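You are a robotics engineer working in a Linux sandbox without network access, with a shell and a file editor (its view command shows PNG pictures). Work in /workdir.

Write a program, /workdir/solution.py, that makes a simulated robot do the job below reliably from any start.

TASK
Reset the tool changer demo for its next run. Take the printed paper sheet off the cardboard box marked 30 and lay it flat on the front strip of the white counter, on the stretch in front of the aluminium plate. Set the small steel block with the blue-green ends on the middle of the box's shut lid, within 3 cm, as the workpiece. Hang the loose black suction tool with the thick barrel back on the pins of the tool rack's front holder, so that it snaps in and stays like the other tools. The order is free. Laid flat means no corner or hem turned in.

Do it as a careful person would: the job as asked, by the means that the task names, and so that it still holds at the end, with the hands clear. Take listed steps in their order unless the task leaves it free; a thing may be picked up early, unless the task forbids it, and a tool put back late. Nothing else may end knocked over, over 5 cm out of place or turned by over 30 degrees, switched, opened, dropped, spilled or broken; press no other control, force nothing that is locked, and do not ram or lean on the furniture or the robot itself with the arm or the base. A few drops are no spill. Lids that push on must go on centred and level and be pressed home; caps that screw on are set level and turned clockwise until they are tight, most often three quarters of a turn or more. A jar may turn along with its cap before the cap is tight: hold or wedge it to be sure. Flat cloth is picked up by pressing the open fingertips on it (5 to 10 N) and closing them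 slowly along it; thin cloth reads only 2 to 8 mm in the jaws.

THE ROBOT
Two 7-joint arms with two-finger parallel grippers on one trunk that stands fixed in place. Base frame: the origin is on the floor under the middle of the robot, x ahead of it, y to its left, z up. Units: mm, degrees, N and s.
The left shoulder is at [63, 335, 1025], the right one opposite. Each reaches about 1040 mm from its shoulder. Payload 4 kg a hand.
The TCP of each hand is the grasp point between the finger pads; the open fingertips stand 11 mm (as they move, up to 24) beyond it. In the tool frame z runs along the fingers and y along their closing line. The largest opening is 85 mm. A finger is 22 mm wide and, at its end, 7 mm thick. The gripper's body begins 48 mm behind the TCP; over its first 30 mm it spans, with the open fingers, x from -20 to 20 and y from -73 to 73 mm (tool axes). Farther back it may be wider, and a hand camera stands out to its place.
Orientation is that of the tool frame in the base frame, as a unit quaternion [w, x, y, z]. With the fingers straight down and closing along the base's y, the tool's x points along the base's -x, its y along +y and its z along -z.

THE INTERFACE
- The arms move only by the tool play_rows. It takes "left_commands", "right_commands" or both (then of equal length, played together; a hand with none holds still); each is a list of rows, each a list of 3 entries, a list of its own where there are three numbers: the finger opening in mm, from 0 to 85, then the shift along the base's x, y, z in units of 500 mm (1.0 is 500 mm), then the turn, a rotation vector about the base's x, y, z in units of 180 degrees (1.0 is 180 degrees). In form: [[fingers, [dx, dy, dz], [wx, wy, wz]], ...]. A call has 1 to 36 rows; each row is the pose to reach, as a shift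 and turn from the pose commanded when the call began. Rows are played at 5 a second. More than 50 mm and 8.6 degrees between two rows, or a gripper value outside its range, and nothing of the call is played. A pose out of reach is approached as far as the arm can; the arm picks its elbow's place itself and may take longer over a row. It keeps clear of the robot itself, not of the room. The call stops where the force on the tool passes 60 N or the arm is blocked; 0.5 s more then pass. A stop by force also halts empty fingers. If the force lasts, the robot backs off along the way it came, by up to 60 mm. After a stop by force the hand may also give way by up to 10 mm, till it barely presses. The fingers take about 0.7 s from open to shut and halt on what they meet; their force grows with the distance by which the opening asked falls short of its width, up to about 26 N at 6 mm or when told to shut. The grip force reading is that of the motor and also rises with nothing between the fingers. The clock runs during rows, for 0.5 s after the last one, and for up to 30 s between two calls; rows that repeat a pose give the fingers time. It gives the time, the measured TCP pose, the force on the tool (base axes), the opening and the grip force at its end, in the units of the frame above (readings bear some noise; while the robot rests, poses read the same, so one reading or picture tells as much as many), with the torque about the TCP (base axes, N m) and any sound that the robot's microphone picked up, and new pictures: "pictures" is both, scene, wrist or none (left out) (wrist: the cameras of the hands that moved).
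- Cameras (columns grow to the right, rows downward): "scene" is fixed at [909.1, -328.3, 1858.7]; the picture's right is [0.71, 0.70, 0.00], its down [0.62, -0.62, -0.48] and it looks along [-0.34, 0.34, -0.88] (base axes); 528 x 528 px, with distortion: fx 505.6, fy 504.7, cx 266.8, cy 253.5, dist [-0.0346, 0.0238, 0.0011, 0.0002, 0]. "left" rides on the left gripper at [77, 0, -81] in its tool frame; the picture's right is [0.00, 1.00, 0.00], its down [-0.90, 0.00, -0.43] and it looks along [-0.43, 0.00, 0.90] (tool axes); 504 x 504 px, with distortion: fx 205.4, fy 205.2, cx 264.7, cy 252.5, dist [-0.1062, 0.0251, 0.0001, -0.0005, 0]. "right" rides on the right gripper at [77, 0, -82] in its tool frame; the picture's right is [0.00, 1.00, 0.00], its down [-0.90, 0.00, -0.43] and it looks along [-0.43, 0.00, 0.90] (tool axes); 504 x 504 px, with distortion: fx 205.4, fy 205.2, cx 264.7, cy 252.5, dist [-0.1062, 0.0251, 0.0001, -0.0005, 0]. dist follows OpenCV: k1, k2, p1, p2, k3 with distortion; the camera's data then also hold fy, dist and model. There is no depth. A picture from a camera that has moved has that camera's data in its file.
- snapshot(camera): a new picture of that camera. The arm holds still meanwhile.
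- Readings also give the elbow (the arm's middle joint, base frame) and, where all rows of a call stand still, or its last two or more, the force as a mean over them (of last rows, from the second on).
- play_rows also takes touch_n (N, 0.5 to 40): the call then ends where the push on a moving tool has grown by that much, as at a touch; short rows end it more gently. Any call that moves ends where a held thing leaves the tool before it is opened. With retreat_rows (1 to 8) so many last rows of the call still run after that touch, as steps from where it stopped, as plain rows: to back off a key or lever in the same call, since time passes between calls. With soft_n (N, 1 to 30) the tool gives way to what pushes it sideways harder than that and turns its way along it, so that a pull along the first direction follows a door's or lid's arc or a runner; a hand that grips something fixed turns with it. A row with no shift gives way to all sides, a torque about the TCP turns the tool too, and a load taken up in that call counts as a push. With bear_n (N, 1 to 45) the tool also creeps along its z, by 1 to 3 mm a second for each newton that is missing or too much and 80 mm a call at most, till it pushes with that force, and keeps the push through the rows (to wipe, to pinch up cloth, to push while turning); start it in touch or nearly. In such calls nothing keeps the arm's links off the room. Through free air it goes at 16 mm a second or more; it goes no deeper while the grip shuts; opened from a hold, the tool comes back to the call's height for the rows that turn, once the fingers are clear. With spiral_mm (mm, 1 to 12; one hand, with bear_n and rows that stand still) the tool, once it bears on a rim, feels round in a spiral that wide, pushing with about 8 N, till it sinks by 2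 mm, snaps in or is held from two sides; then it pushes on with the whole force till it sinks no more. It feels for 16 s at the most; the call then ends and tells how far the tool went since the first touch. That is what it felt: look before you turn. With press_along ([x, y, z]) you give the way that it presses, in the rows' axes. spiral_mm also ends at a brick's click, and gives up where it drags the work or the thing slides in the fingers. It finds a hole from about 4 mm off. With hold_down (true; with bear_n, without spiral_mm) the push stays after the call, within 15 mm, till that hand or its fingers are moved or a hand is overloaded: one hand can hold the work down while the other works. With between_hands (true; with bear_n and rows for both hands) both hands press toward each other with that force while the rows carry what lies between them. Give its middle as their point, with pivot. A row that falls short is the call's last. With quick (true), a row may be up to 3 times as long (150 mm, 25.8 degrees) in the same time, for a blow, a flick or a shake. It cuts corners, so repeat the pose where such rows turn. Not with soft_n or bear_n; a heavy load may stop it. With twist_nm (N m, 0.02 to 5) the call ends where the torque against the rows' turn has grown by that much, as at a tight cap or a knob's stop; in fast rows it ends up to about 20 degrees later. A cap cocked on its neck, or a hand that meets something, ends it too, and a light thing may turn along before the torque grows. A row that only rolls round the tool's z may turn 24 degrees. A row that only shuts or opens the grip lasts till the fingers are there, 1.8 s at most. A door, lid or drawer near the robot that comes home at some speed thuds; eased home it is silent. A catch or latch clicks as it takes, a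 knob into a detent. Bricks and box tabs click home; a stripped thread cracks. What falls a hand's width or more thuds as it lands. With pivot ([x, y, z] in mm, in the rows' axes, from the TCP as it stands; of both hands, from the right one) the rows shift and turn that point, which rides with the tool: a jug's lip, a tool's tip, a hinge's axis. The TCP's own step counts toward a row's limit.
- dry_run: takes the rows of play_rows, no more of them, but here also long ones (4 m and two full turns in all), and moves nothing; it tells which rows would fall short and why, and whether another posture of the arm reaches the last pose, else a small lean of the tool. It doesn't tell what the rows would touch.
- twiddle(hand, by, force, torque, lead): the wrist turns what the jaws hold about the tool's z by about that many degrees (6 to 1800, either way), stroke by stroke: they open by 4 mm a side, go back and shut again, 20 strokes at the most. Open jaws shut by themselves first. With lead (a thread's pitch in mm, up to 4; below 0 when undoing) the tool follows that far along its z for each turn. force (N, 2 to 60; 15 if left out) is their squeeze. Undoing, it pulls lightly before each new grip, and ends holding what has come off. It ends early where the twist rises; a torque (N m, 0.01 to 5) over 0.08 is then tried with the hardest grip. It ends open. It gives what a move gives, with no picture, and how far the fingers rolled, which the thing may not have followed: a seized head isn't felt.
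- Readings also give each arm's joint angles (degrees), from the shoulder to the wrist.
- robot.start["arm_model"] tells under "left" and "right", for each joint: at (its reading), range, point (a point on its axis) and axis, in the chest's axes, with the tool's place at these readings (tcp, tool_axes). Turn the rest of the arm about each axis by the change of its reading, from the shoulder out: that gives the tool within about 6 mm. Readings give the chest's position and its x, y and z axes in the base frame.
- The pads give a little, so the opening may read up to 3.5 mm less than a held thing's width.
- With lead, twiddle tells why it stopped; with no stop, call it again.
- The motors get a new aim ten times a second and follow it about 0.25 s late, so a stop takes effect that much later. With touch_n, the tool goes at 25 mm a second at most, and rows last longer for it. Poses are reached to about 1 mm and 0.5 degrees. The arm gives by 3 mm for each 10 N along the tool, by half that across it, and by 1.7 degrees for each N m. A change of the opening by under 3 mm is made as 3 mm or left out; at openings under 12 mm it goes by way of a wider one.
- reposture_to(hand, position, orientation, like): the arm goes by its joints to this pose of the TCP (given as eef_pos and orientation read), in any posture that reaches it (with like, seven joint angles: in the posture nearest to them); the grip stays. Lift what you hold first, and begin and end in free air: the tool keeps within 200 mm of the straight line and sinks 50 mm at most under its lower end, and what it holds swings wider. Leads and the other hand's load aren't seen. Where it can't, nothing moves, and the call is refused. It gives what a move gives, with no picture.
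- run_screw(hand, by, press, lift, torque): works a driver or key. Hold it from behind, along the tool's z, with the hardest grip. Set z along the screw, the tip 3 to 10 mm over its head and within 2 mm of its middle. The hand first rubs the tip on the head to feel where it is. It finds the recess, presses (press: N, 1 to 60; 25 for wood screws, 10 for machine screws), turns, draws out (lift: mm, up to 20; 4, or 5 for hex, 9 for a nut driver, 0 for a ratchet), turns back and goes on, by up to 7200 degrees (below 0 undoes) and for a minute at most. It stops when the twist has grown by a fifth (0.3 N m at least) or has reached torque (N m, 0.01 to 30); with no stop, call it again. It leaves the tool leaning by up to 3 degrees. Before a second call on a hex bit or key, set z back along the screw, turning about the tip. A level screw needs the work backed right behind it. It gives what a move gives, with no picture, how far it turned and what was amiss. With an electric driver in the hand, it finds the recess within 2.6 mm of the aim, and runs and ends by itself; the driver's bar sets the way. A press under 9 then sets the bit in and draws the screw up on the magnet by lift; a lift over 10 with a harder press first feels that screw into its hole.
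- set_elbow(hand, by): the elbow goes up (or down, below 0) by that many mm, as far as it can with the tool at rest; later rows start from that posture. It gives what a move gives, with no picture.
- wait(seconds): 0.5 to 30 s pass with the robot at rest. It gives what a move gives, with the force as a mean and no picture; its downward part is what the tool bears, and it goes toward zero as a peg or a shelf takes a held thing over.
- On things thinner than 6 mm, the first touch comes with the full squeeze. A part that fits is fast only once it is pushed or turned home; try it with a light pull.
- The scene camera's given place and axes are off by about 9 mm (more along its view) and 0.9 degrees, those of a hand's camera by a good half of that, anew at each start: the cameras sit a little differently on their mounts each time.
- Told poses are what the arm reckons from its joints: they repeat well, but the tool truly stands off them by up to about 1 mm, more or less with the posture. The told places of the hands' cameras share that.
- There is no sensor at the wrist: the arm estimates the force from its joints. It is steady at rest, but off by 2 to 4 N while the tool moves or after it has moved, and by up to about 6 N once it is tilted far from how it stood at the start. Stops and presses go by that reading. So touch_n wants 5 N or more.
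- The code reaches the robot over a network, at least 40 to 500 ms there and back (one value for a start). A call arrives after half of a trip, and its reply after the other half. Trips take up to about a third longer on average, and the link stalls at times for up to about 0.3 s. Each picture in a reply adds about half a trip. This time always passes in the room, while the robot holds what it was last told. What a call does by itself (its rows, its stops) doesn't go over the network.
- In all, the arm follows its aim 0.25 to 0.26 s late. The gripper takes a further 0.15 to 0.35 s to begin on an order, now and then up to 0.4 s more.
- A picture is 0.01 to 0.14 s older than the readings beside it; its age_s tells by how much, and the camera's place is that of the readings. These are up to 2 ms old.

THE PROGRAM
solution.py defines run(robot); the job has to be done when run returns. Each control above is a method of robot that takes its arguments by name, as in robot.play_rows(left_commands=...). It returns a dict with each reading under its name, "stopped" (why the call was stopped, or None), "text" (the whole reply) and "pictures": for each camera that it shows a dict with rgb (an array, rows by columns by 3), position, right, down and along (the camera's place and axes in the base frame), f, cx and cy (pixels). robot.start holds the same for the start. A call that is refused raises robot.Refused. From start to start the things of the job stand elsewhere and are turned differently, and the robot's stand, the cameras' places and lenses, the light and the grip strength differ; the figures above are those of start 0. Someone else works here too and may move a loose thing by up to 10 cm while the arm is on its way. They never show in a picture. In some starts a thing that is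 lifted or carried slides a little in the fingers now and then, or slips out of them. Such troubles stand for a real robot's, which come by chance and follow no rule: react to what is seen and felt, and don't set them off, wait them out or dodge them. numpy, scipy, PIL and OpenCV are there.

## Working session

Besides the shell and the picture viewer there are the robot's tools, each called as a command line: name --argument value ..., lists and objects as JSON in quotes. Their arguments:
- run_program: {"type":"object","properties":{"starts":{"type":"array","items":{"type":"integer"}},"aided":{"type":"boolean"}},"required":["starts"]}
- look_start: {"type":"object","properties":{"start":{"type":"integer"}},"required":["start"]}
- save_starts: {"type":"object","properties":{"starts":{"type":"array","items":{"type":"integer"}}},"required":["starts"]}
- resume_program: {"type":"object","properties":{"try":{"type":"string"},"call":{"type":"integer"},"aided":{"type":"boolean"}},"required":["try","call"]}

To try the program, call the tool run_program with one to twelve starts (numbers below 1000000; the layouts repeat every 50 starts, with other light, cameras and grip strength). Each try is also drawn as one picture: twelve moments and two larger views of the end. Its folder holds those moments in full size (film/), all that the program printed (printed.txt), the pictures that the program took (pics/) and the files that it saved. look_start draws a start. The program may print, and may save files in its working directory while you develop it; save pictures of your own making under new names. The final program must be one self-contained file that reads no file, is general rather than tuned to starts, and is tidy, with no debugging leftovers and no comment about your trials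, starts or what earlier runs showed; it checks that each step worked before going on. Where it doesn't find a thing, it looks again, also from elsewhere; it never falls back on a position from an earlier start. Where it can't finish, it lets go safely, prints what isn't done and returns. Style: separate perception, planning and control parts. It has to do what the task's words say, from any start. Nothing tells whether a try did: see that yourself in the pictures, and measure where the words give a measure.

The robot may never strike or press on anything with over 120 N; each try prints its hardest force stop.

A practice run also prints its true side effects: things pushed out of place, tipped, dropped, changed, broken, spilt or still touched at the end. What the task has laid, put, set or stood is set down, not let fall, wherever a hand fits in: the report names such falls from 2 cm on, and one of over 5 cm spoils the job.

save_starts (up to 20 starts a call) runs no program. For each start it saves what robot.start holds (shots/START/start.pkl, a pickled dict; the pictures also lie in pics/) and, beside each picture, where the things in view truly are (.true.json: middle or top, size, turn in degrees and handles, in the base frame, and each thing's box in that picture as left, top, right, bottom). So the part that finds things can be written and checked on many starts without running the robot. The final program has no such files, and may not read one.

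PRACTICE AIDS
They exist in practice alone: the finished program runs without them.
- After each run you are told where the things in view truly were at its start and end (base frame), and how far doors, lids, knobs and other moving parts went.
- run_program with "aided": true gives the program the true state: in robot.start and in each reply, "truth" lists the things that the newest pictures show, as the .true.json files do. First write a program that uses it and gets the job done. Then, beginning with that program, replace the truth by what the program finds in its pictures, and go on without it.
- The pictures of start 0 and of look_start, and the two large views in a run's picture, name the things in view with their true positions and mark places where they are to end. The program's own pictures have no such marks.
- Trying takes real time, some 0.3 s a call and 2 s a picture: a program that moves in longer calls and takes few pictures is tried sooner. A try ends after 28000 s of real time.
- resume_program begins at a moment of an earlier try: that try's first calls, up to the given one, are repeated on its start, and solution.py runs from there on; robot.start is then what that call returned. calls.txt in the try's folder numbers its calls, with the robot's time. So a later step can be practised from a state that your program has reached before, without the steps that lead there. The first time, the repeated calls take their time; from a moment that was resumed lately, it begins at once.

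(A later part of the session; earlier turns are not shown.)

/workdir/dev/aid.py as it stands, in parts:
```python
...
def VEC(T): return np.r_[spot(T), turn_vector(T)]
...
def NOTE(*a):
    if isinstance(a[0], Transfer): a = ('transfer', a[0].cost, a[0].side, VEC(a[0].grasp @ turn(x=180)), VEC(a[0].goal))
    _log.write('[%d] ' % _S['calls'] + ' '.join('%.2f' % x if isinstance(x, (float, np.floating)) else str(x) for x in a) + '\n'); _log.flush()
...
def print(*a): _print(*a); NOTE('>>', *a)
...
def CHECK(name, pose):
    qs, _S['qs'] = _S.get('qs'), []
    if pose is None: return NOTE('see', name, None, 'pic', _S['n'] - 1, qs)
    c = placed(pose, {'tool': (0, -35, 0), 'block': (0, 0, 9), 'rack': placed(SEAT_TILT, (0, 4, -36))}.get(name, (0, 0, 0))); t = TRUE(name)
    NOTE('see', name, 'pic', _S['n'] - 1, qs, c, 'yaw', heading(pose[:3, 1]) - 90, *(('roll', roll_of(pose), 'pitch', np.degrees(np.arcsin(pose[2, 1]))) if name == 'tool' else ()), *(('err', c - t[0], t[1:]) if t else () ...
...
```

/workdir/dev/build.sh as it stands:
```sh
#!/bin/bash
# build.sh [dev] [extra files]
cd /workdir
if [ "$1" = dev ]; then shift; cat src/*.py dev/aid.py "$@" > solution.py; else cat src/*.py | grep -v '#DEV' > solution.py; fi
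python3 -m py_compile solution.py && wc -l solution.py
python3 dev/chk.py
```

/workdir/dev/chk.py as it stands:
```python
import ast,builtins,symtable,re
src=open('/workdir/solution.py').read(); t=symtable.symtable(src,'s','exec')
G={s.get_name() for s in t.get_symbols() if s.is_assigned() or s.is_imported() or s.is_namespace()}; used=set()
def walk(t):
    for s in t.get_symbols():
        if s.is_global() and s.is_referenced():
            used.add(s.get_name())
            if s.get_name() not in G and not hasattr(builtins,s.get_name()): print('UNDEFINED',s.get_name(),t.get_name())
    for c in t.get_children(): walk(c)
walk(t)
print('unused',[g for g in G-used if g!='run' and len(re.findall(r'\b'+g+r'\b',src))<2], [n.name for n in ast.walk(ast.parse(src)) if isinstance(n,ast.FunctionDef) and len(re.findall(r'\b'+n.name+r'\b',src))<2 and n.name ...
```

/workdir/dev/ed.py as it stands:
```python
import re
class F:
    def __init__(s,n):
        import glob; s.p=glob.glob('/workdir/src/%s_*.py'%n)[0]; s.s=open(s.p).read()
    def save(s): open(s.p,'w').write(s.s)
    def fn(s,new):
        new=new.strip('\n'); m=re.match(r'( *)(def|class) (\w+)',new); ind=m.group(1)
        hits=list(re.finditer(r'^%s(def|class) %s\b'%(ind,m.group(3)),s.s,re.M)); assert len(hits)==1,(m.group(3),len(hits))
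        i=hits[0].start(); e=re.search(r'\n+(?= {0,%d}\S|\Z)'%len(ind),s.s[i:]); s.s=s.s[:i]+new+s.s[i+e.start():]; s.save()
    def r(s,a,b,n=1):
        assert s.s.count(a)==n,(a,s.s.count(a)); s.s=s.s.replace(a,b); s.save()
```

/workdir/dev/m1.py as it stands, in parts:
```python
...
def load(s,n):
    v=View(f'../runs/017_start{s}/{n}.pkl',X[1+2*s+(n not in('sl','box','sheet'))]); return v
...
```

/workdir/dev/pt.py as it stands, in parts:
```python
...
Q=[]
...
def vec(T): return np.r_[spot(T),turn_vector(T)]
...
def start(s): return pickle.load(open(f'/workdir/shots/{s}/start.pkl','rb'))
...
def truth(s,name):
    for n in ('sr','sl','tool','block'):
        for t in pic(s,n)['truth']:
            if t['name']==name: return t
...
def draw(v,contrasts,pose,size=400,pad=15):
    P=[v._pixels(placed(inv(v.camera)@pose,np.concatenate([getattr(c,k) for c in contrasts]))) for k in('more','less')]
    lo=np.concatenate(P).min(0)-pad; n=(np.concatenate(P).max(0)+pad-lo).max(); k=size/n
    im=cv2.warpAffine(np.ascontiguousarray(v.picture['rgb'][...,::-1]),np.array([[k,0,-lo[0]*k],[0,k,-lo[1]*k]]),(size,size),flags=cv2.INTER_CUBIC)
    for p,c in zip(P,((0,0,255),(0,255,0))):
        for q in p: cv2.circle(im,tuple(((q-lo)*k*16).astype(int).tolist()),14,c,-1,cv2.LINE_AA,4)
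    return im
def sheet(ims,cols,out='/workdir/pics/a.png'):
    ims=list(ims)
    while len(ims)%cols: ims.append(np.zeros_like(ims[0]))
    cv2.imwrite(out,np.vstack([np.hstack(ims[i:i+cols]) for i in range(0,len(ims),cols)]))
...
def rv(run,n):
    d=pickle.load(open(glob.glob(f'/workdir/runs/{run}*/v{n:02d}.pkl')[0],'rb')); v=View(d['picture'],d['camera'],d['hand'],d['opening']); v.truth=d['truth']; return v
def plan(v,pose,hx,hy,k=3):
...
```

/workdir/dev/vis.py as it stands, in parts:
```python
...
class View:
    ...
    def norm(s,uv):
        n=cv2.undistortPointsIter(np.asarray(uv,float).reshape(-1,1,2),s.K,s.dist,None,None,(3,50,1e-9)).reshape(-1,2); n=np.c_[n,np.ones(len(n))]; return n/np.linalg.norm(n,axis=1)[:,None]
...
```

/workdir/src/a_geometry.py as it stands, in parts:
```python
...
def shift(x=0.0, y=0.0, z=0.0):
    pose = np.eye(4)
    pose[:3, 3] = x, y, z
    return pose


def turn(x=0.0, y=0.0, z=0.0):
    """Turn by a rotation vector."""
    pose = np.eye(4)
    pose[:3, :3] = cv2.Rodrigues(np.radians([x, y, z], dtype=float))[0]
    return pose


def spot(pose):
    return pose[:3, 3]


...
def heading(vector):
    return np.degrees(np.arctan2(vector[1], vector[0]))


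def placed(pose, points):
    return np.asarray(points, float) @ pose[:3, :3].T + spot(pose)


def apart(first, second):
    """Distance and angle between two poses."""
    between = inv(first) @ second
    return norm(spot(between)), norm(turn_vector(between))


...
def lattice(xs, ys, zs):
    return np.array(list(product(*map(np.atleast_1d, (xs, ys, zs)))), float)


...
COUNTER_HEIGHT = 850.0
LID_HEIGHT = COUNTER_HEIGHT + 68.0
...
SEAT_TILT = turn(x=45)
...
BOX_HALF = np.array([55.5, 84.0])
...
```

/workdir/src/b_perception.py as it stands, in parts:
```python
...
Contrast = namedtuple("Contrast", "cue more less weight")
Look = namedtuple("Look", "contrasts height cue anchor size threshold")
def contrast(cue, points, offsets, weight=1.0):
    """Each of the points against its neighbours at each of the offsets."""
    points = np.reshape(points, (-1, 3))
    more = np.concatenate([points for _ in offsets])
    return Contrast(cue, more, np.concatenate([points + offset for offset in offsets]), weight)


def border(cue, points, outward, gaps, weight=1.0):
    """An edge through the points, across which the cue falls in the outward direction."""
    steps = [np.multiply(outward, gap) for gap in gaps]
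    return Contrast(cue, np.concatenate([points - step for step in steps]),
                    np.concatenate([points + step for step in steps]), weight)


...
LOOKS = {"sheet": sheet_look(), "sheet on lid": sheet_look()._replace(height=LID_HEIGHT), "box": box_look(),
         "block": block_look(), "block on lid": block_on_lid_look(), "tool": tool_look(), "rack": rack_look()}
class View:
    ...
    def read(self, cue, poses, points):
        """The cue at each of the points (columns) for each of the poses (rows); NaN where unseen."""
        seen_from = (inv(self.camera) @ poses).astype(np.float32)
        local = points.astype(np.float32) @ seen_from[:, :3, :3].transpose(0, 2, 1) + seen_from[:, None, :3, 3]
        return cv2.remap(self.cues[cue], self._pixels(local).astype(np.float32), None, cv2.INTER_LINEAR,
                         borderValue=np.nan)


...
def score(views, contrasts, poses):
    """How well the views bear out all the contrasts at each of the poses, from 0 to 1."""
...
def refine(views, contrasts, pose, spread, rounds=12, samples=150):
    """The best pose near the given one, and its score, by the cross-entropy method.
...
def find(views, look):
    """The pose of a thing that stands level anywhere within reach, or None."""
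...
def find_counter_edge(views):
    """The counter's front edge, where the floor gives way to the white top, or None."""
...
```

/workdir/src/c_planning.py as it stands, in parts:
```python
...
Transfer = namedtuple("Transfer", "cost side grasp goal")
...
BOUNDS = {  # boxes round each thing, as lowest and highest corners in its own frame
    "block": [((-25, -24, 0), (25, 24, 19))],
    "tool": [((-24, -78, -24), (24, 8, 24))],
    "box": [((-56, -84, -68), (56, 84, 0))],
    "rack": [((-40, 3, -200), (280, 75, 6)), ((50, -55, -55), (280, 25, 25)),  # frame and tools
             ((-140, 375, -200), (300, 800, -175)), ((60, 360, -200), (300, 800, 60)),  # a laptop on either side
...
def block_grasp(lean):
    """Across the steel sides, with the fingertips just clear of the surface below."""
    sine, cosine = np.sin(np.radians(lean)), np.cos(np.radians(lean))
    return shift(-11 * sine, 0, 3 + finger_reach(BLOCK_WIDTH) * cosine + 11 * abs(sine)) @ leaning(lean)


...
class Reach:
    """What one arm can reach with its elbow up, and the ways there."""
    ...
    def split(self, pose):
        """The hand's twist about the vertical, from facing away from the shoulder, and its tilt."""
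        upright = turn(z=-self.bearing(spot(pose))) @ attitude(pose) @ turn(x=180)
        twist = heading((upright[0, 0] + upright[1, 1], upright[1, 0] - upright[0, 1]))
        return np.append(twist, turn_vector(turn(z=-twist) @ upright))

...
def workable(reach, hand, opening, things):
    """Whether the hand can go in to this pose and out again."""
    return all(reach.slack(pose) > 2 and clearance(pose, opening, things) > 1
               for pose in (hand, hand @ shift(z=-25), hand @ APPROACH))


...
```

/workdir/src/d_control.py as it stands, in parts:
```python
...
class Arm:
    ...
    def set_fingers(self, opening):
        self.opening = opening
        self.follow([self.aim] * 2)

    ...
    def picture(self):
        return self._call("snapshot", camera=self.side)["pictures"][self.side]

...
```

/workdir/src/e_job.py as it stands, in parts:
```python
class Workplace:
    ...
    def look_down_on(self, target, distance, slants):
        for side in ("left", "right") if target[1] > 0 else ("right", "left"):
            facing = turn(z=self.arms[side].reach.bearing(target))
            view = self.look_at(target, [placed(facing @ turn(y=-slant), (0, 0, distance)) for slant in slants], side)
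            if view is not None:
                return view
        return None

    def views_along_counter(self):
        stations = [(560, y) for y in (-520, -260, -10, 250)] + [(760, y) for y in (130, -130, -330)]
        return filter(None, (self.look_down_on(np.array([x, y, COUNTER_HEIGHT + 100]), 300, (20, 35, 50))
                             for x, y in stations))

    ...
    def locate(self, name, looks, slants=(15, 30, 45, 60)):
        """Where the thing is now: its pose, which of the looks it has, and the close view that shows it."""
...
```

View /workdir/pics/a.png

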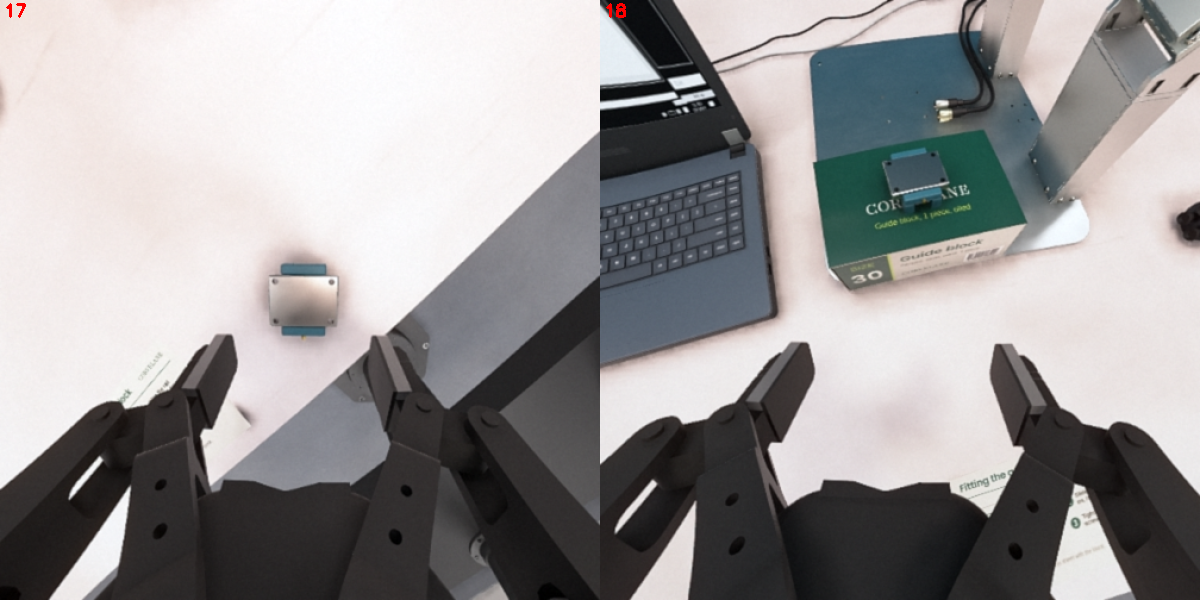

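```bash
cd /workdir; cat > dev/t7.py <<'E'
exec(open('/workdir/dev/pt.py').read())
for s in (37,0,9,43,32):
    V=[rv(f'023_start{s}/',n) for n in range(4)]
    e=find_counter_edge(V); print(s,vec(e),Q[-1],V[3].truth['front tool holder']['centre'][0]-405, [ (lambda e:None if e is None else (round(e[0,3]),round(Q[-1],2)))(find_counter_edge([v])) for v in V])
V=[rv(f'023_start0/',n) for n in range(4)]
sheet([cv2.resize(v.picture['rgb'][...,::-1],(330,330)) for v in V]+[cv2.resize(cv2.cvtColor((np.nan_to_num(v.cues['bare'],nan=.5)*160).astype(np.uint8),8),(330,330)) for v in V],4)
E
sed -i "s#glob.glob(f'/workdir/runs/{run}\*/v#glob.glob(f'/workdir/runs/{run}'+('' if run[-1]=='/' else '*/')+f'v#" dev/pt.py; python3 dev/t7.py
```

```text
37 [366.81   0.   850.     0.     0.    -0.09] 0.7109757388226146 368.0 [(338, np.float64(0.67)), None, (336, np.float64(0.57)), None]
0 [347.29   0.   850.     0.     0.     0.84] 0.5116688613459666 418.0 [(338, np.float64(0.66)), (420, np.float64(0.42)), (354, np.float64(0.69)), (417, np.float64(0.48))]
9 [417.78   0.   850.     0.     0.    -0.02] 0.8523853138351412 418.0 [(418, np.float64(0.85)), (420, np.float64(0.46)), (416, np.float64(0.8)), (417, np.float64(0.44))]
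43 [367.21   0.   850.     0.     0.     0.02] 0.6291362208254222 368.0 [(334, np.float64(0.69)), None, (322, np.float64(0.63)), None]
32 [466.6    0.   850.     0.     0.     0.08] 0.710084957204187 468.0 [(466, np.float64(0.64)), (468, np.float64(0.57)), (467, np.float64(0.57)), (465, np.float64(0.54))]
```

View /workdir/pics/a.png

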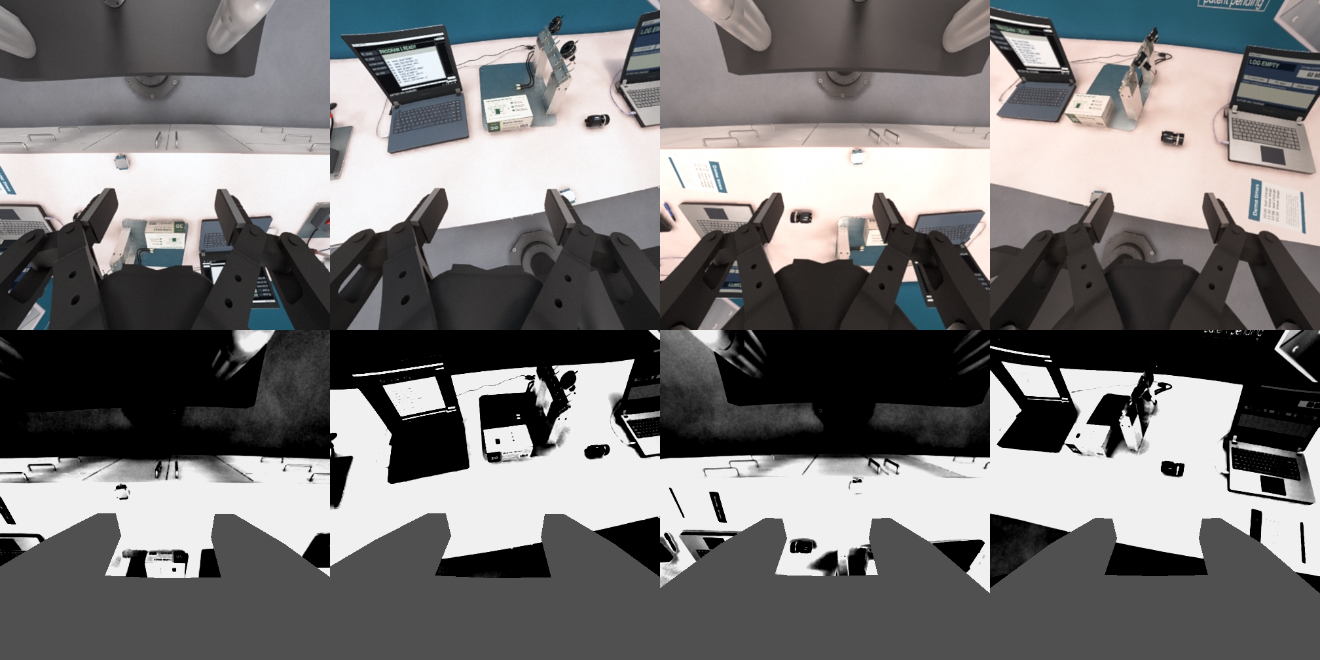

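```bash
cd /workdir/dev; python3 - <<'E'
from ed import F
a=F('a')
a.r("import chain, islice","import islice")
b=F('b')
b.fn('''
def find_counter_edge(view):
    """The counter's front edge, where the white top gives way to the floor in a view from above it, or None."""
    lines = [lattice(0, np.linspace(low, low + 120, 15), 0) for low in (-180, -60, 60)]
    contrasts = [border("bare", line, (-1, 0, 0), (3, 10, 30, 60)) for line in lines]
    eye_x, eye_y, _ = spot(view.camera)
    poses = np.array([shift(x, eye_y, COUNTER_HEIGHT) @ turn(z=angle)
                      for x, angle in product(np.arange(250, eye_x, 5), range(-15, 16, 3))])
    pose, quality = refine([view], contrasts, poses[score([view], contrasts, poses).argmax()], (4, 0, 0, 0, 0, 2))
    NOTE('edge', quality, VEC(pose))  #DEV
    return pose if quality > 0.45 else None
''')
c=F('c')
c.fn('''
def block_transfers(goals):
    """Ways to take the block to one of the goals, each given as (cost, pose); best by its steel sides."""
    return [Transfer(cost + abs(lean) / 2 + quarter % 2 * 20, side,
                     turn(z=90 * quarter) @ block_grasp(lean), goal @ turn(z=-90 * quarter))
            for (cost, goal), side, quarter, lean
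            in product(goals, ("left", "right"), range(4), (-20, 0, 15, 25, 35, 45, 55, 63))]
''')
c.r('"""Across the steel sides, with','"""Across the block, with')
d=F('d')
d.fn('''
    def is_holding(self):
        """Whether the fingers are shut on the block or the tool, which are about equally wide."""
        return self.opening == 0 and 41 < self.width < 54
''')
e=F('e')
e.r('''        for views in chain([views], ([view] for view in self.views_along_counter())):
            edge = find_counter_edge(views)
''','''        for y in (-100, 100, -250):
            view = self.look_down_on(np.array([450, y, COUNTER_HEIGHT]), 400, (-18, -12))
            edge = view and find_counter_edge(view)
''')
e.r("if not 41 < arm.width < 51:","if not arm.is_holding():")
e.r('''        arm = self.engaged
        if self.load and''','''        arm = self.engaged
        if arm is None:
            return
        arm.set_fingers(arm.opening)
        if self.load and''')
e.r("        elif arm:\n","        else:\n")
e.r("(0, 1.2, 2.2, 3.2, 4.2)","(0, 1.5, 2.5, 3.5, 4.5, 5.5)")
E
cat > t8.py <<'E'
import pickle,json,sys
exec(open('/workdir/dev/pt.py').read()+open('/workdir/src/c_planning.py').read())
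st=start(0); R={s:Reach(st,s) for s in('left','right')}
for dx,dy in ((50,0),(-50,-100)):
    H=np.array([823+dx,-40+dy,1028.])
    th=dict(rack=shift(*H)@turn(z=-3)@shift(*placed(SEAT_TILT,(0,-4,36))),box=shift(*H+[-27,185.3,-110]),tool=shift(*H+[-103,-176,-154])@turn(z=180)@shift(y=35))
    G=[(s,turn(z=90*q)@block_grasp(l)) for l in (25,45,0,55,35,15,63,-20) for s in ('right','left') for q in range(4)]
    print(dx,dy,'y from 400 to -620 step 30')
    for x in range(930,430,-30):
        row=''
        for y in range(400,-621,-30):
            P=shift(x+dx,y+dy,850)
            loc=np.array([spot(P)+[0,0,15]]); d=min(norm((q:=placed(inv(p),loc))-np.clip(q,lo,hi)) for n,p in th.items() for lo,hi in BOUNDS[n])
            if d<38: row+='#'; continue
            bad=sum(not any(workable(R[s],P@turn(z=a)@g,66,th) for s,g in G) for a in range(0,90,15))
            row+=str(bad) if bad else '.'
        print(x,row)
E
time python3 t8.py; cd ..; python3 - <<'E'
import json,glob
L=[]
for s in range(50):
    T={}
    for f in glob.glob(f'/workdir/shots/{s}/pics/*.true.json'):
        d=json.load(open(f)); d=d if isinstance(d,list) else d.get('things',d)
        for t in d: T[t['name']]=t
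    try:
        H=T['front tool holder']['centre']; b=T['small sample block']['centre']; L.append((s,int(b[0]-H[0]+823),int(b[1]-H[1]-40)))
    except Exception as e: L.append((s,None))
print(L)
E
```

```text
50 0 y from 400 to -620 step 30
930 ######6666666####5311.11245########
900 #####6666666#####421...1135########
870 #################31......25########
840 #################31......12########
810 #################31........########
780 #################.1####1...########
750 #################1######1..########
720 #############.....######1..########
690 #####.............######...########
660 ...................####....########
630 ............................#######
600 ...................................
570 ...................................
540 ...................................
510 ...................................
480 ...................................
450 ...................................
-50 -100 y from 400 to -620 step 30
930 ######6654556####42.1...123########
900 #####6666666#####31......24########
870 #################2........3########
840 #################2........1########
810 #################1.........########
780 #################..####....########
750 #################.######...########
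720 #############.....######...########
690 #####.............######...########
660 ...................####....########
630 ............................#######
600 ...................................
570 ...................................
540 ...................................
510 ...................................
480 ...................................
450 ...................................
[(0, 452, 1), (1, 675, 3), (2, 609, -315), (3, 471, -301), (4, 484, -396), (5, 454, -190), (6, 681, 120), (7, 612, 24), (8, 552, -225), (9, 790, -170), (10, 534, -222), (11, 582, -369), (12, 442, -285), (13, 628, -154), (14, 674, 91), (15, 458, -75), (16, 571, -83), (17, 544, 35), (18, 648, -240), (19, 566, -15), (20, 580, 131), (21, 688, -335), (22, 627, -100), (23, 561, -259), (24, 548, -311), (25, 466, -147), (26, 549, -224), (27, 582, 206), (28, 632, 173), (29, 611, -49), (30, 542, 69), (31, 591, -369), (32, 489, -122), (33, 588, -223), (34, 689, -343), (35, 568, -118), (36, 615, -249), (37, 500, -338), (38, 525, -146), (39, 641, -332), (40, 561, -358), (41, 619, -226), (42, 586, 99), (43, 453, -130), (44, 481, -340), (45, 544, -336), (46, 479, -315), (47, 570, -249), (48, 682, -127), (49, 619, -259)]
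real	0m9.002s
user	0m9.151s
sys	0m0.044s
```

```bash
cd /workdir/dev; cat >> pt.py <<'E'
import re,os
def seen(name,pat='02*'):
    for f in sorted(glob.glob(f'/workdir/runs/{pat}/log.txt')):
        for l in open(f):
            m=re.match(r'\[\d+\] see %s (None )?pic (\d+)'%name,l)
            if m and int(m.group(2))>3: yield f.split('/')[-2]+'/',int(m.group(2)),l
def NOTE(*a): pass
E
cat > t7.py <<'E'
exec(open('/workdir/dev/pt.py').read())
ims=[];neg=[];done=set()
L=LOOKS['block on lid']
for r,n,l in seen('box'):
    v=rv(r,n); t=v.truth.get('small sample block'); on=t and t['centre'][2]>900
    if (r[4:],on) in done or v.truth['printed paper sheet']['centre'][2]>900: continue
    done.add((r[4:],on))
    p=find([v],L._replace(threshold=0))
    if on:
        print(r,n,round(Q[-1],2),spot(p)-t['centre'],round((heading(p[:,0])-t['yaw']+90)%180-90),[round(score([v],[c],p)[0],2).item() for c in L.contrasts]); ims.append(draw(v,L.contrasts[2::3],p,300,25))
    else: neg.append(round(Q[-1],2).item())
print(neg); sheet(ims,5)
E
python3 t7.py
```

```text
020_start0/ 21 0.66 [ 1.52  0.29 -9.  ] -1 [0.98, 0.8, 0.6, 0.71, 0.76, 0.15]
020_start37/ 17 0.66 [-0.38  1.18 -9.  ] 14 [0.78, 0.68, 0.21, 0.91, 0.77, 0.54]
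020_start4/ 24 0.71 [-0.17  0.33 -9.  ] -2 [0.94, 0.84, 0.64, 0.8, 0.8, 0.2]
023_start32/ 21 0.68 [ 1.96  0.43 -9.  ] 2 [0.74, 0.75, 0.21, 0.93, 0.78, 0.61]
023_start43/ 15 0.71 [ 1.75  0.46 -9.  ] 1 [0.79, 0.83, 0.18, 0.98, 0.87, 0.57]
[0.25, 0.29, 0.26, 0.24, 0.25, 0.23]
```

View /workdir/pics/a.png

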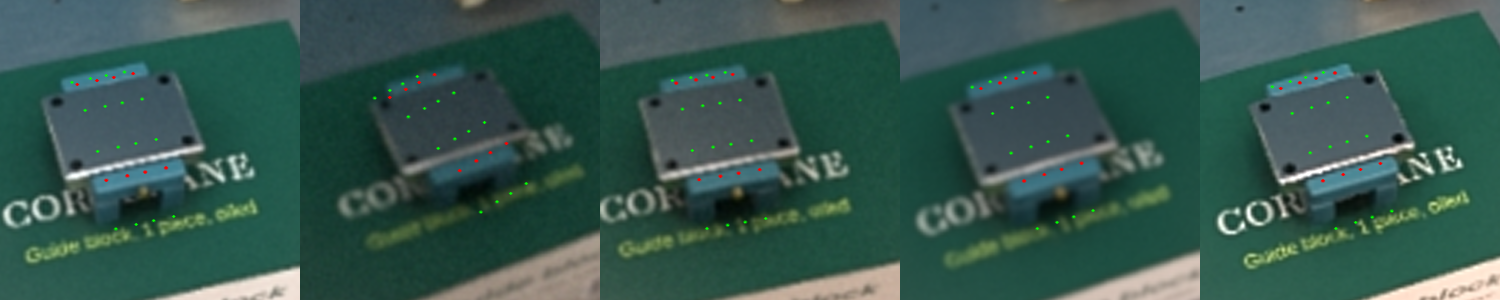

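```bash
cd /workdir/dev; python3 - <<'E'
from ed import F
b=F('b')
b.fn('''
def block_on_lid_look():
    """On the dark green lid the block shows as a gap in the green, with two blue ends."""
    across = (-15, -5, 5, 15)
    ends, sides = lattice((-21, 21), (-10, -3, 3, 10), 17.5), lattice(across, (-23.5, 23.5), 19)
    return Look([
        Contrast("pine", lattice((-38, 38), across, 14), lattice((-12, 12), across, 19), 1),
        border("pine", sides, np.sign(sides) * (0, -1, 0), (3, 8, 14)),
        contrast("blue", ends, [np.sign(ends) * (14, 0, 0), np.sign(ends) * (4, 22, 0)]),
        contrast("teal", ends, [np.sign(ends) * (-12, 0, 0)]),
    ], LID_HEIGHT, "blue", (0, 0, 19), 14, 0.45)
''')
e=F('e')
e.r('''        box, _, _ = place.locate("box", ["box"], slants=(40, 50, 60))
        block, _, _ = place.locate("block", ["block", "block on lid"])
        if apart(block, box)[0] < 15:
            return True
''','''        box, _, view = place.locate("box", ["box"], slants=(40, 50, 60))
        block = find([view], LOOKS["block on lid"])
        CHECK("block", block)  #DEV
        if block is not None and np.all(np.abs(placed(inv(box), spot(block))[:2]) < BOX_HALF + 5):
            place.things["block"] = block
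            if apart(block, box)[0] < 18:
                return True
        else:
            place.locate("block", ["block"])
''')
E
python3 t7.py; cd ..; dev/build.sh dev
cat > dev/sm.py <<'E'
import sys,re,glob
for f in sorted(glob.glob(f'/workdir/runs/{sys.argv[1]}*/log.txt')):
    o=[]
    for l in open(f):
        n,l=l.strip().split(' ',1); l=re.sub(' +',' ',l); w=l.split()
        if w[0]=='edge': o.append('edge %s %s'%(w[1],re.search(r'\[ ?([\d.]+)',l).group(1)))
        elif w[0] in('overhang','pinch'): o.append(w[0][:2]+w[1][:-1])
        elif w[0]=='transfer': o.append('T'+w[2][0]+w[1][:-3])
        elif w[0]=='grip': o.append('g'+w[1][:-1])
        elif w[0]=='down': o.append('dn'+w[1][:-3])
        elif w[0]=='feel' and float(w[4])<11.5: o.append('feel(%s)'%' '.join(x[:-1] for x in w[1:]))
        elif w[0]=='push': last=w[1]
        elif w[0]=='seated': o.append('push'+last)
        elif 'heard' in l: o.append(n+l.split('heard:')[1][:12])
        elif w[0]=='force' and float(w[1])>26: o.append(n+'F'+w[1])
        elif w[0]=='>>' and w[1]!='Done:': o.append(n+'<'+' '.join(w[2:]).replace('stopped in ','').replace('; the commanded pose is now the measured one','')[:70]+'>')
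    print(f.split('/')[-2],' '.join(o))
E
```

```text
020_start0/ 21 0.76 [-0.64  0.69 -9.  ] -4 [0.82, 0.77, 0.77, 0.68]
020_start37/ 17 0.83 [-0.82  0.03 -9.  ] 0 [0.86, 0.78, 0.86, 0.83]
020_start4/ 24 0.84 [-2.2   0.29 -9.  ] -1 [0.89, 0.81, 0.82, 0.82]
023_start32/ 21 0.82 [-0.19  0.24 -9.  ] 1 [0.85, 0.77, 0.84, 0.82]
023_start43/ 15 0.82 [-0.18 -0.87 -9.  ] -1 [0.87, 0.84, 0.78, 0.79]
[0.3, 0.3, 0.3, 0.29, 0.3, 0.29]
1336 solution.py
unused [] []
```

run_program --starts '[9,1,6,21,27,18]' --aided true

```text
start 9: the program ran to its end; ended at 1356 s after 798 calls; force stops 0; side effects: none; picture: runs/024_start9/film.png
truly, at the start (base frame, mm): printed paper sheet middle [795.0, 95.0, 918.0], its own corners [[741.0, 177.0, 918.0], [742.0, 13.0, 920.0], [849.0, 13.0, 918.0], [848.0, 178.0, 919.0]], 100% lying open; counter front strip top [555.0, 120.0, 850.0], turned -90.0 degrees; small sample block middle [790.0, -220.0, 859.0], turned -90.0 degrees; box top top [796.0, 95.0, 918.0], turned -90.0 degrees; front tool holder middle [823.0, -90.0, 1028.0], turned 87.0 degrees
truly, at the end (base frame, mm): printed paper sheet middle [565.0, 50.0, 851.0], its own corners [[512.0, 133.0, 851.0], [512.0, -32.0, 850.0], [619.0, -32.0, 850.0], [619.0, 133.0, 851.0]], 100% lying open; counter front strip top [555.0, 120.0, 850.0], turned -90.0 degrees; small sample block middle [784.0, -184.0, 859.0], turned -99.0 degrees; box top top [796.0, 95.0, 918.0], turned -90.0 degrees; front tool holder middle [823.0, -90.0, 1028.0], turned 87.0 degrees; demo flyer middle [535.0, -680.0, 850.0], its own corners [[450.0, -777.0, 850.0], [597.0, -792.0, 850.0], [619.0, -583.0, 850.0], [472.0, -568.0, 850.0]], 100% lying open
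truly, parts that move: white cardboard box lid turns from 0 (shut) to 165 (open) degrees: -0 at the start, -0 to -0 on the way, -0 at the end; grey laptop ctrl key slides from 0 (shut) to 2 (open) mm: -0 at the start, -0 to -0 on the way, -0 at the end; dark laptop right key slides from 0 (shut) to 2 (open) mm: -0 at the start, -0 to -0 on the way, -0 at the end; dark laptop end key slides from 0 (shut) to 2 (open) mm: -0 at the start, -0 to -0 on the way, -0 at the end; dark laptop down key slides from 0 (shut) to 2 (open) mm: -0 at the start, -0 to -0 on the way, -0 at the end; dark laptop pgdn key slides from 0 (shut) to 2 (open) mm: -0 at the start, -0 to -0 on the way, -0 at the end; dark laptop up key slides from 0 (shut) to 2 (open) mm: -0 at the start, -0 to -0 on the way, -0 at the end; dark laptop shift key slides from 0 (shut) to 2 (open) mm: -0 at the start, -0 to -0 on the way, -0 at the end
Setback: stopped in row 5 (right hand): the held thing left the tool; the commanded pose is now the measured one.
Setback: stopped in row 5 (right hand): the held thing left the tool; the commanded pose is now the measured one.
Setback: stopped in row 5 (right hand): the held thing left the tool; the commanded pose is now the measured one.
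Setback: no free way for the block.
Setback: no free way for the block.
Setback: no free way for the block.
Setback: no free way for the block.
Setback: no free way for the block.
Setback: no free way for the block.
Setback: no free way for the block.
Setback: no free way for the block.
Setback: no free way for the block.
Setback: no free way for the block.
Setback: no free way for the block.
Setback: no free way for the block.
Setback: no free way for the block.
Setback: no free way for the block.
Setback: no free way for the block.
Done: the sheet is laid flat on the counter's front strip
Not done: the block is set on the middle of the box's lid
Done: the suction tool is snapped onto the rack's front holder

start 1: the program ran to its end; ended at 494 s after 246 calls; force stops 0; side effects: none; picture: runs/024_start1/film.png
truly, at the start (base frame, mm): printed paper sheet middle [795.0, 145.0, 918.0], its own corners [[741.0, 227.0, 918.0], [742.0, 63.0, 920.0], [849.0, 63.0, 918.0], [848.0, 228.0, 919.0]], 100% lying open; counter front strip top [555.0, 170.0, 850.0], turned -90.0 degrees; small sample block middle [675.0, 3.0, 859.0], turned 76.0 degrees; box top top [796.0, 145.0, 918.0], turned -90.0 degrees; front tool holder middle [823.0, -40.0, 1028.0], turned 87.0 degrees
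truly, at the end (base frame, mm): printed paper sheet middle [571.0, 98.0, 852.0], its own corners [[520.0, 181.0, 850.0], [519.0, 16.0, 851.0], [625.0, 16.0, 850.0], [624.0, 181.0, 850.0]], 100% lying open; counter front strip top [555.0, 170.0, 850.0], turned -90.0 degrees; small sample block middle [796.0, 145.0, 927.0], turned 180.0 degrees; box top top [796.0, 145.0, 918.0], turned -90.0 degrees; front tool holder middle [823.0, -40.0, 1028.0], turned 87.0 degrees; demo flyer middle [535.0, -630.0, 850.0], its own corners [[450.0, -727.0, 850.0], [597.0, -742.0, 850.0], [619.0, -533.0, 850.0], [472.0, -518.0, 850.0]], 100% lying open
truly, parts that move: white cardboard box lid turns from 0 (shut) to 165 (open) degrees: -0 at the start, -0 to -0 on the way, -0 at the end; grey laptop ctrl key slides from 0 (shut) to 2 (open) mm: -0 at the start, -0 to -0 on the way, -0 at the end; grey laptop caps key slides from 0 (shut) to 2 (open) mm: -0 at the start, -0 to -0 on the way, -0 at the end; grey laptop grave key slides from 0 (shut) to 2 (open) mm: -0 at the start, -0 to -0 on the way, -0 at the end; dark laptop right key slides from 0 (shut) to 2 (open) mm: -0 at the start, -0 to -0 on the way, -0 at the end; dark laptop end key slides from 0 (shut) to 2 (open) mm: -0 at the start, -0 to -0 on the way, -0 at the end; dark laptop down key slides from 0 (shut) to 2 (open) mm: -0 at the start, -0 to -0 on the way, -0 at the end; dark laptop pgdn key slides from 0 (shut) to 2 (open) mm: -0 at the start, -0 to -0 on the way, -0 at the end
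Done: the sheet is laid flat on the counter's front strip
Done: the block is set on the middle of the box's lid
Done: the suction tool is snapped onto the rack's front holder

start 6: the program ran to its end; ended at 449 s after 236 calls; force stops 0; side effects: none; picture: runs/024_start6/film.png
truly, at the start (base frame, mm): printed paper sheet middle [845.0, 95.0, 918.0], its own corners [[791.0, 177.0, 918.0], [792.0, 13.0, 920.0], [899.0, 13.0, 918.0], [898.0, 178.0, 919.0]], 100% lying open; counter front strip top [605.0, 120.0, 850.0], turned -90.0 degrees; small sample block middle [731.0, 70.0, 859.0], turned -22.0 degrees; box top top [846.0, 95.0, 918.0], turned -90.0 degrees; front tool holder middle [873.0, -90.0, 1028.0], turned 87.0 degrees
truly, at the end (base frame, mm): printed paper sheet middle [617.0, 49.0, 850.0], its own corners [[564.0, 132.0, 850.0], [564.0, -33.0, 852.0], [671.0, -33.0, 850.0], [671.0, 132.0, 851.0]], 100% lying open; counter front strip top [605.0, 120.0, 850.0], turned -90.0 degrees; small sample block middle [846.0, 95.0, 927.0], turned 0.0 degrees; box top top [845.0, 95.0, 918.0], turned -90.0 degrees; front tool holder middle [873.0, -90.0, 1028.0], turned 87.0 degrees
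truly, parts that move: white cardboard box lid turns from 0 (shut) to 165 (open) degrees: -0 at the start, -0 to -0 on the way, -0 at the end; dark laptop right key slides from 0 (shut) to 2 (open) mm: -0 at the start, -0 to -0 on the way, -0 at the end; dark laptop down key slides from 0 (shut) to 2 (open) mm: -0 at the start, -0 to -0 on the way, -0 at the end; dark laptop up key slides from 0 (shut) to 2 (open) mm: -0 at the start, -0 to -0 on the way, -0 at the end; dark laptop end key slides from 0 (shut) to 2 (open) mm: -0 at the start, -0 to -0 on the way, -0 at the end; dark laptop left key slides from 0 (shut) to 2 (open) mm: -0 at the start, -0 to -0 on the way, -0 at the end; dark laptop shift key slides from 0 (shut) to 2 (open) mm: -0 at the start, -0 to -0 on the way, -0 at the end; dark laptop ctrl key slides from 0 (shut) to 2 (open) mm: -0 at the start, -0 to -0 on the way, -0 at the end
Done: the sheet is laid flat on the counter's front strip
Done: the block is set on the middle of the box's lid
Done: the suction tool is snapped onto the rack's front holder

start 21: the program ran to its end; ended at 447 s after 238 calls; force stops 0; side effects: none; picture: runs/024_start21/film.png
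truly, at the start (base frame, mm): printed paper sheet middle [795.0, 95.0, 918.0], its own corners [[741.0, 177.0, 918.0], [742.0, 13.0, 920.0], [849.0, 13.0, 918.0], [848.0, 178.0, 919.0]], 100% lying open; counter front strip top [555.0, 120.0, 850.0], turned -90.0 degrees; small sample block middle [688.0, -385.0, 859.0], turned 137.0 degrees; box top top [796.0, 95.0, 918.0], turned -90.0 degrees; front tool holder middle [823.0, -90.0, 1028.0], turned 87.0 degrees
truly, at the end (base frame, mm): printed paper sheet middle [566.0, 50.0, 851.0], its own corners [[514.0, 133.0, 854.0], [511.0, -32.0, 851.0], [618.0, -33.0, 850.0], [621.0, 132.0, 851.0]], 100% lying open; counter front strip top [555.0, 120.0, 850.0], turned -90.0 degrees; small sample block middle [792.0, 95.0, 927.0], turned 180.0 degrees; box top top [793.0, 95.0, 918.0], turned -90.0 degrees; front tool holder middle [823.0, -90.0, 1028.0], turned 87.0 degrees; demo flyer middle [535.0, -680.0, 850.0], its own corners [[450.0, -777.0, 850.0], [597.0, -792.0, 850.0], [619.0, -583.0, 850.0], [472.0, -568.0, 850.0]], 100% lying open
truly, parts that move: white cardboard box lid turns from 0 (shut) to 165 (open) degrees: -0 at the start, -0 to -0 on the way, -0 at the end; grey laptop ctrl key slides from 0 (shut) to 2 (open) mm: -0 at the start, -0 to -0 on the way, -0 at the end; grey laptop shift key slides from 0 (shut) to 2 (open) mm: -0 at the start, -0 to -0 on the way, -0 at the end; grey laptop caps key slides from 0 (shut) to 2 (open) mm: -0 at the start, -0 to -0 on the way, -0 at the end; dark laptop right key slides from 0 (shut) to 2 (open) mm: -0 at the start, -0 to -0 on the way, -0 at the end; dark laptop end key slides from 0 (shut) to 2 (open) mm: -0 at the start, -0 to -0 on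 the way, -0 at the end; dark laptop down key slides from 0 (shut) to 2 (open) mm: -0 at the start, -0 to -0 on the way, -0 at the end; dark laptop pgdn key slides from 0 (shut) to 2 (open) mm: -0 at the start, -0 to -0 on the way, -0 at the end
Setback: the block is no longer where it was.
Done: the sheet is laid flat on the counter's front strip
Done: the block is set on the middle of the box's lid
Done: the suction tool is snapped onto the rack's front holder

start 27: the program ran to its end; ended at 404 s after 215 calls; force stops 0; side effects: none; picture: runs/024_start27/film.png
truly, at the start (base frame, mm): printed paper sheet middle [745.0, 45.0, 918.0], its own corners [[691.0, 127.0, 918.0], [692.0, -37.0, 920.0], [799.0, -37.0, 918.0], [798.0, 128.0, 919.0]], 100% lying open; counter front strip top [505.0, 70.0, 850.0], turned -90.0 degrees; small sample block middle [532.0, 106.0, 859.0], turned 179.0 degrees; box top top [746.0, 45.0, 918.0], turned -90.0 degrees; front tool holder middle [773.0, -140.0, 1028.0], turned 87.0 degrees
truly, at the end (base frame, mm): printed paper sheet middle [517.0, 1.0, 851.0], its own corners [[463.0, 83.0, 850.0], [464.0, -82.0, 851.0], [571.0, -82.0, 850.0], [570.0, 83.0, 851.0]], 100% lying open; counter front strip top [505.0, 70.0, 850.0], turned -90.0 degrees; small sample block middle [746.0, 44.0, 927.0], turned 180.0 degrees; box top top [745.0, 45.0, 918.0], turned -90.0 degrees; front tool holder middle [773.0, -140.0, 1028.0], turned 87.0 degrees; suction tool middle [770.0, -192.0, 1026.0], turned 87.0 degrees; grey laptop network plug middle [695.0, -527.0, 862.0], turned 1.0 degrees
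truly, parts that move: white cardboard box lid turns from 0 (shut) to 165 (open) degrees: -0 at the start, -0 to -0 on the way, -0 at the end; grey laptop ctrl key slides from 0 (shut) to 2 (open) mm: -0 at the start, -0 to -0 on the way, -0 at the end; grey laptop caps key slides from 0 (shut) to 2 (open) mm: -0 at the start, -0 to -0 on the way, -0 at the end; dark laptop right key slides from 0 (shut) to 2 (open) mm: -0 at the start, -0 to -0 on the way, -0 at the end; dark laptop end key slides from 0 (shut) to 2 (open) mm: -0 at the start, -0 to -0 on the way, -0 at the end; dark laptop down key slides from 0 (shut) to 2 (open) mm: -0 at the start, -0 to -0 on the way, -0 at the end; dark laptop pgdn key slides from 0 (shut) to 2 (open) mm: -0 at the start, -0 to -0 on the way, -0 at the end; dark laptop up key slides from 0 (shut) to 2 (open) mm: -0 at the start, -0 to -0 on the way, -0 at the end
Done: the sheet is laid flat on the counter's front strip
Done: the block is set on the middle of the box's lid
Done: the suction tool is snapped onto the rack's front holder

start 18: the program ran to its end; ended at 386 s after 207 calls; force stops 0; side effects: none; picture: runs/024_start18/film.png
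truly, at the start (base frame, mm): printed paper sheet middle [795.0, 95.0, 918.0], its own corners [[741.0, 177.0, 918.0], [742.0, 13.0, 920.0], [849.0, 13.0, 918.0], [848.0, 178.0, 919.0]], 100% lying open; counter front strip top [555.0, 120.0, 850.0], turned -90.0 degrees; small sample block middle [648.0, -290.0, 859.0], turned 3.0 degrees; box top top [796.0, 95.0, 918.0], turned -90.0 degrees; front tool holder middle [823.0, -90.0, 1028.0], turned 87.0 degrees
truly, at the end (base frame, mm): printed paper sheet middle [567.0, 49.0, 850.0], its own corners [[514.0, 132.0, 850.0], [513.0, -33.0, 852.0], [620.0, -34.0, 850.0], [621.0, 131.0, 851.0]], 100% lying open; counter front strip top [555.0, 120.0, 850.0], turned -90.0 degrees; small sample block middle [797.0, 96.0, 927.0], turned 0.0 degrees; box top top [795.0, 95.0, 918.0], turned -90.0 degrees; front tool holder middle [823.0, -90.0, 1028.0], turned 87.0 degrees; demo flyer middle [535.0, -680.0, 850.0], its own corners [[450.0, -777.0, 850.0], [597.0, -792.0, 850.0], [619.0, -583.0, 850.0], [472.0, -568.0, 850.0]], 100% lying open
truly, parts that move: white cardboard box lid turns from 0 (shut) to 165 (open) degrees: -0 at the start, -0 to -0 on the way, -0 at the end; grey laptop ctrl key slides from 0 (shut) to 2 (open) mm: -0 at the start, -0 to -0 on the way, -0 at the end; grey laptop caps key slides from 0 (shut) to 2 (open) mm: -0 at the start, -0 to -0 on the way, -0 at the end; dark laptop right key slides from 0 (shut) to 2 (open) mm: -0 at the start, -0 to -0 on the way, -0 at the end; dark laptop down key slides from 0 (shut) to 2 (open) mm: -0 at the start, -0 to -0 on the way, -0 at the end; dark laptop end key slides from 0 (shut) to 2 (open) mm: -0 at the start, -0 to -0 on the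 way, -0 at the end; dark laptop up key slides from 0 (shut) to 2 (open) mm: -0 at the start, -0 to -0 on the way, -0 at the end; dark laptop left key slides from 0 (shut) to 2 (open) mm: -0 at the start, -0 to -0 on the way, -0 at the end
Setback: the block is no longer where it was.
Done: the sheet is laid flat on the counter's front strip
Done: the block is set on the middle of the box's lid
Done: the suction tool is snapped onto the rack's front holder
```

```bash
cd /workdir; python3 dev/sm.py 024
```

```text
024_start1 edge 0.91 420.1 Tl122 g46.8 dn-1 ov-2.0 ov28.4 pi1.2 Tl7 g46.8 dn-1 Tr-8 g48.0 dn-1 g46.8 feel(3.5 -1.3 0.5 8.2) [195] snap push18 g46.8 [229]F26.11 [230]F29.98 [231]F32.63 [232]F38.52 push32
024_start18 edge 0.91 419.2 ov-2.0 ov28.5 pi1.2 Tr17 [80]<the block is no longer where it was.> Tr17 g46.8 dn-3 Tr-10 g47.9 dn-3 g46.8 feel(2.5 -0.1 0.7 8.8) [178] snap push18
024_start21 edge 0.91 419. ov-2.0 ov18.8 ov34.4 pi1.2 Tr17 [100]<the block is no longer where it was.> Tl17 g46.8 dn-1 Tr-8 g48.0 dn-1 g46.8 feel( -0.0 -0.6 9.0) [209] snap push18
024_start27 edge 0.91 369.5 Tl110 g46.5 dn-3 ov-2.0 ov31.5 pi1.3 Tl7 g46.9 dn-1 Tr-8 g47.2 dn-1 g46.9 feel(2.5 0.1 -0.2 9.0) [186] snap push12
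024_start6 edge 0.90 469.9 Tl130 g46.7 dn-1 ov-2.0 ov21.7 ov32.1 pi1.7 Tl12 g46.7 dn-3 Tr-6 g47.3 dn-1 g47.3 feel( -0.1 -0.2 9.1) [209] snap push18
024_start9 edge 0.91 418.9 ov-2.0 ov16.9 ov34.8 pi1.7 Tr37 g50.0 [104]<row 5 (right hand): the held thing left the tool.> Tr37 g50.0 [124]<row 5 (right hand): the held thing left the tool.> Tr151 g50.0 [144]<row 5 (right hand): the held thing left the tool.> Tr17 g46.8 [165]<no free way for the block.> dn-3 Tr17 g46.8 [202]<no free way for the block.> dn-3 Tr17 g46.8 [237]<no free way for the block.> dn-3 Tr17 g46.8 [274]<no free way for the block.> dn-3 Tr17 g46.8 [309]<no free way for the block.> dn-3 Tr17 g46.8 [346]<no free way for the block.> dn-1 Tr17 g46.8 [380]<no free way for the block.> dn-3 Tr17 g46.8 [417]<no free way for the block.> dn-1 Tr17 g46.8 [453]<no free way for the block.> dn-3 Tr-10 g48.1 dn3 Tr-7 g47.7 dn1 g47.2 feel(1.5 -0.1 -0.8 9.3) [552] snap push18 Tr27 g46.8 [586]<no free way for the block.> dn-3 Tr27 g46.8 [625]<no free way for the block.> dn-3 Tr27 g46.8 [664]<no free way for the block.> dn-3 Tr27 g46.8 [701]<no free way for the block.> dn-3 Tr27 g46.8 [738]<no free way for the block.> dn-3 Tr27 g46.8 [775]<no free way for the block.> dn-3 [798]<done: the block is set on the middle of the box's lid>
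```

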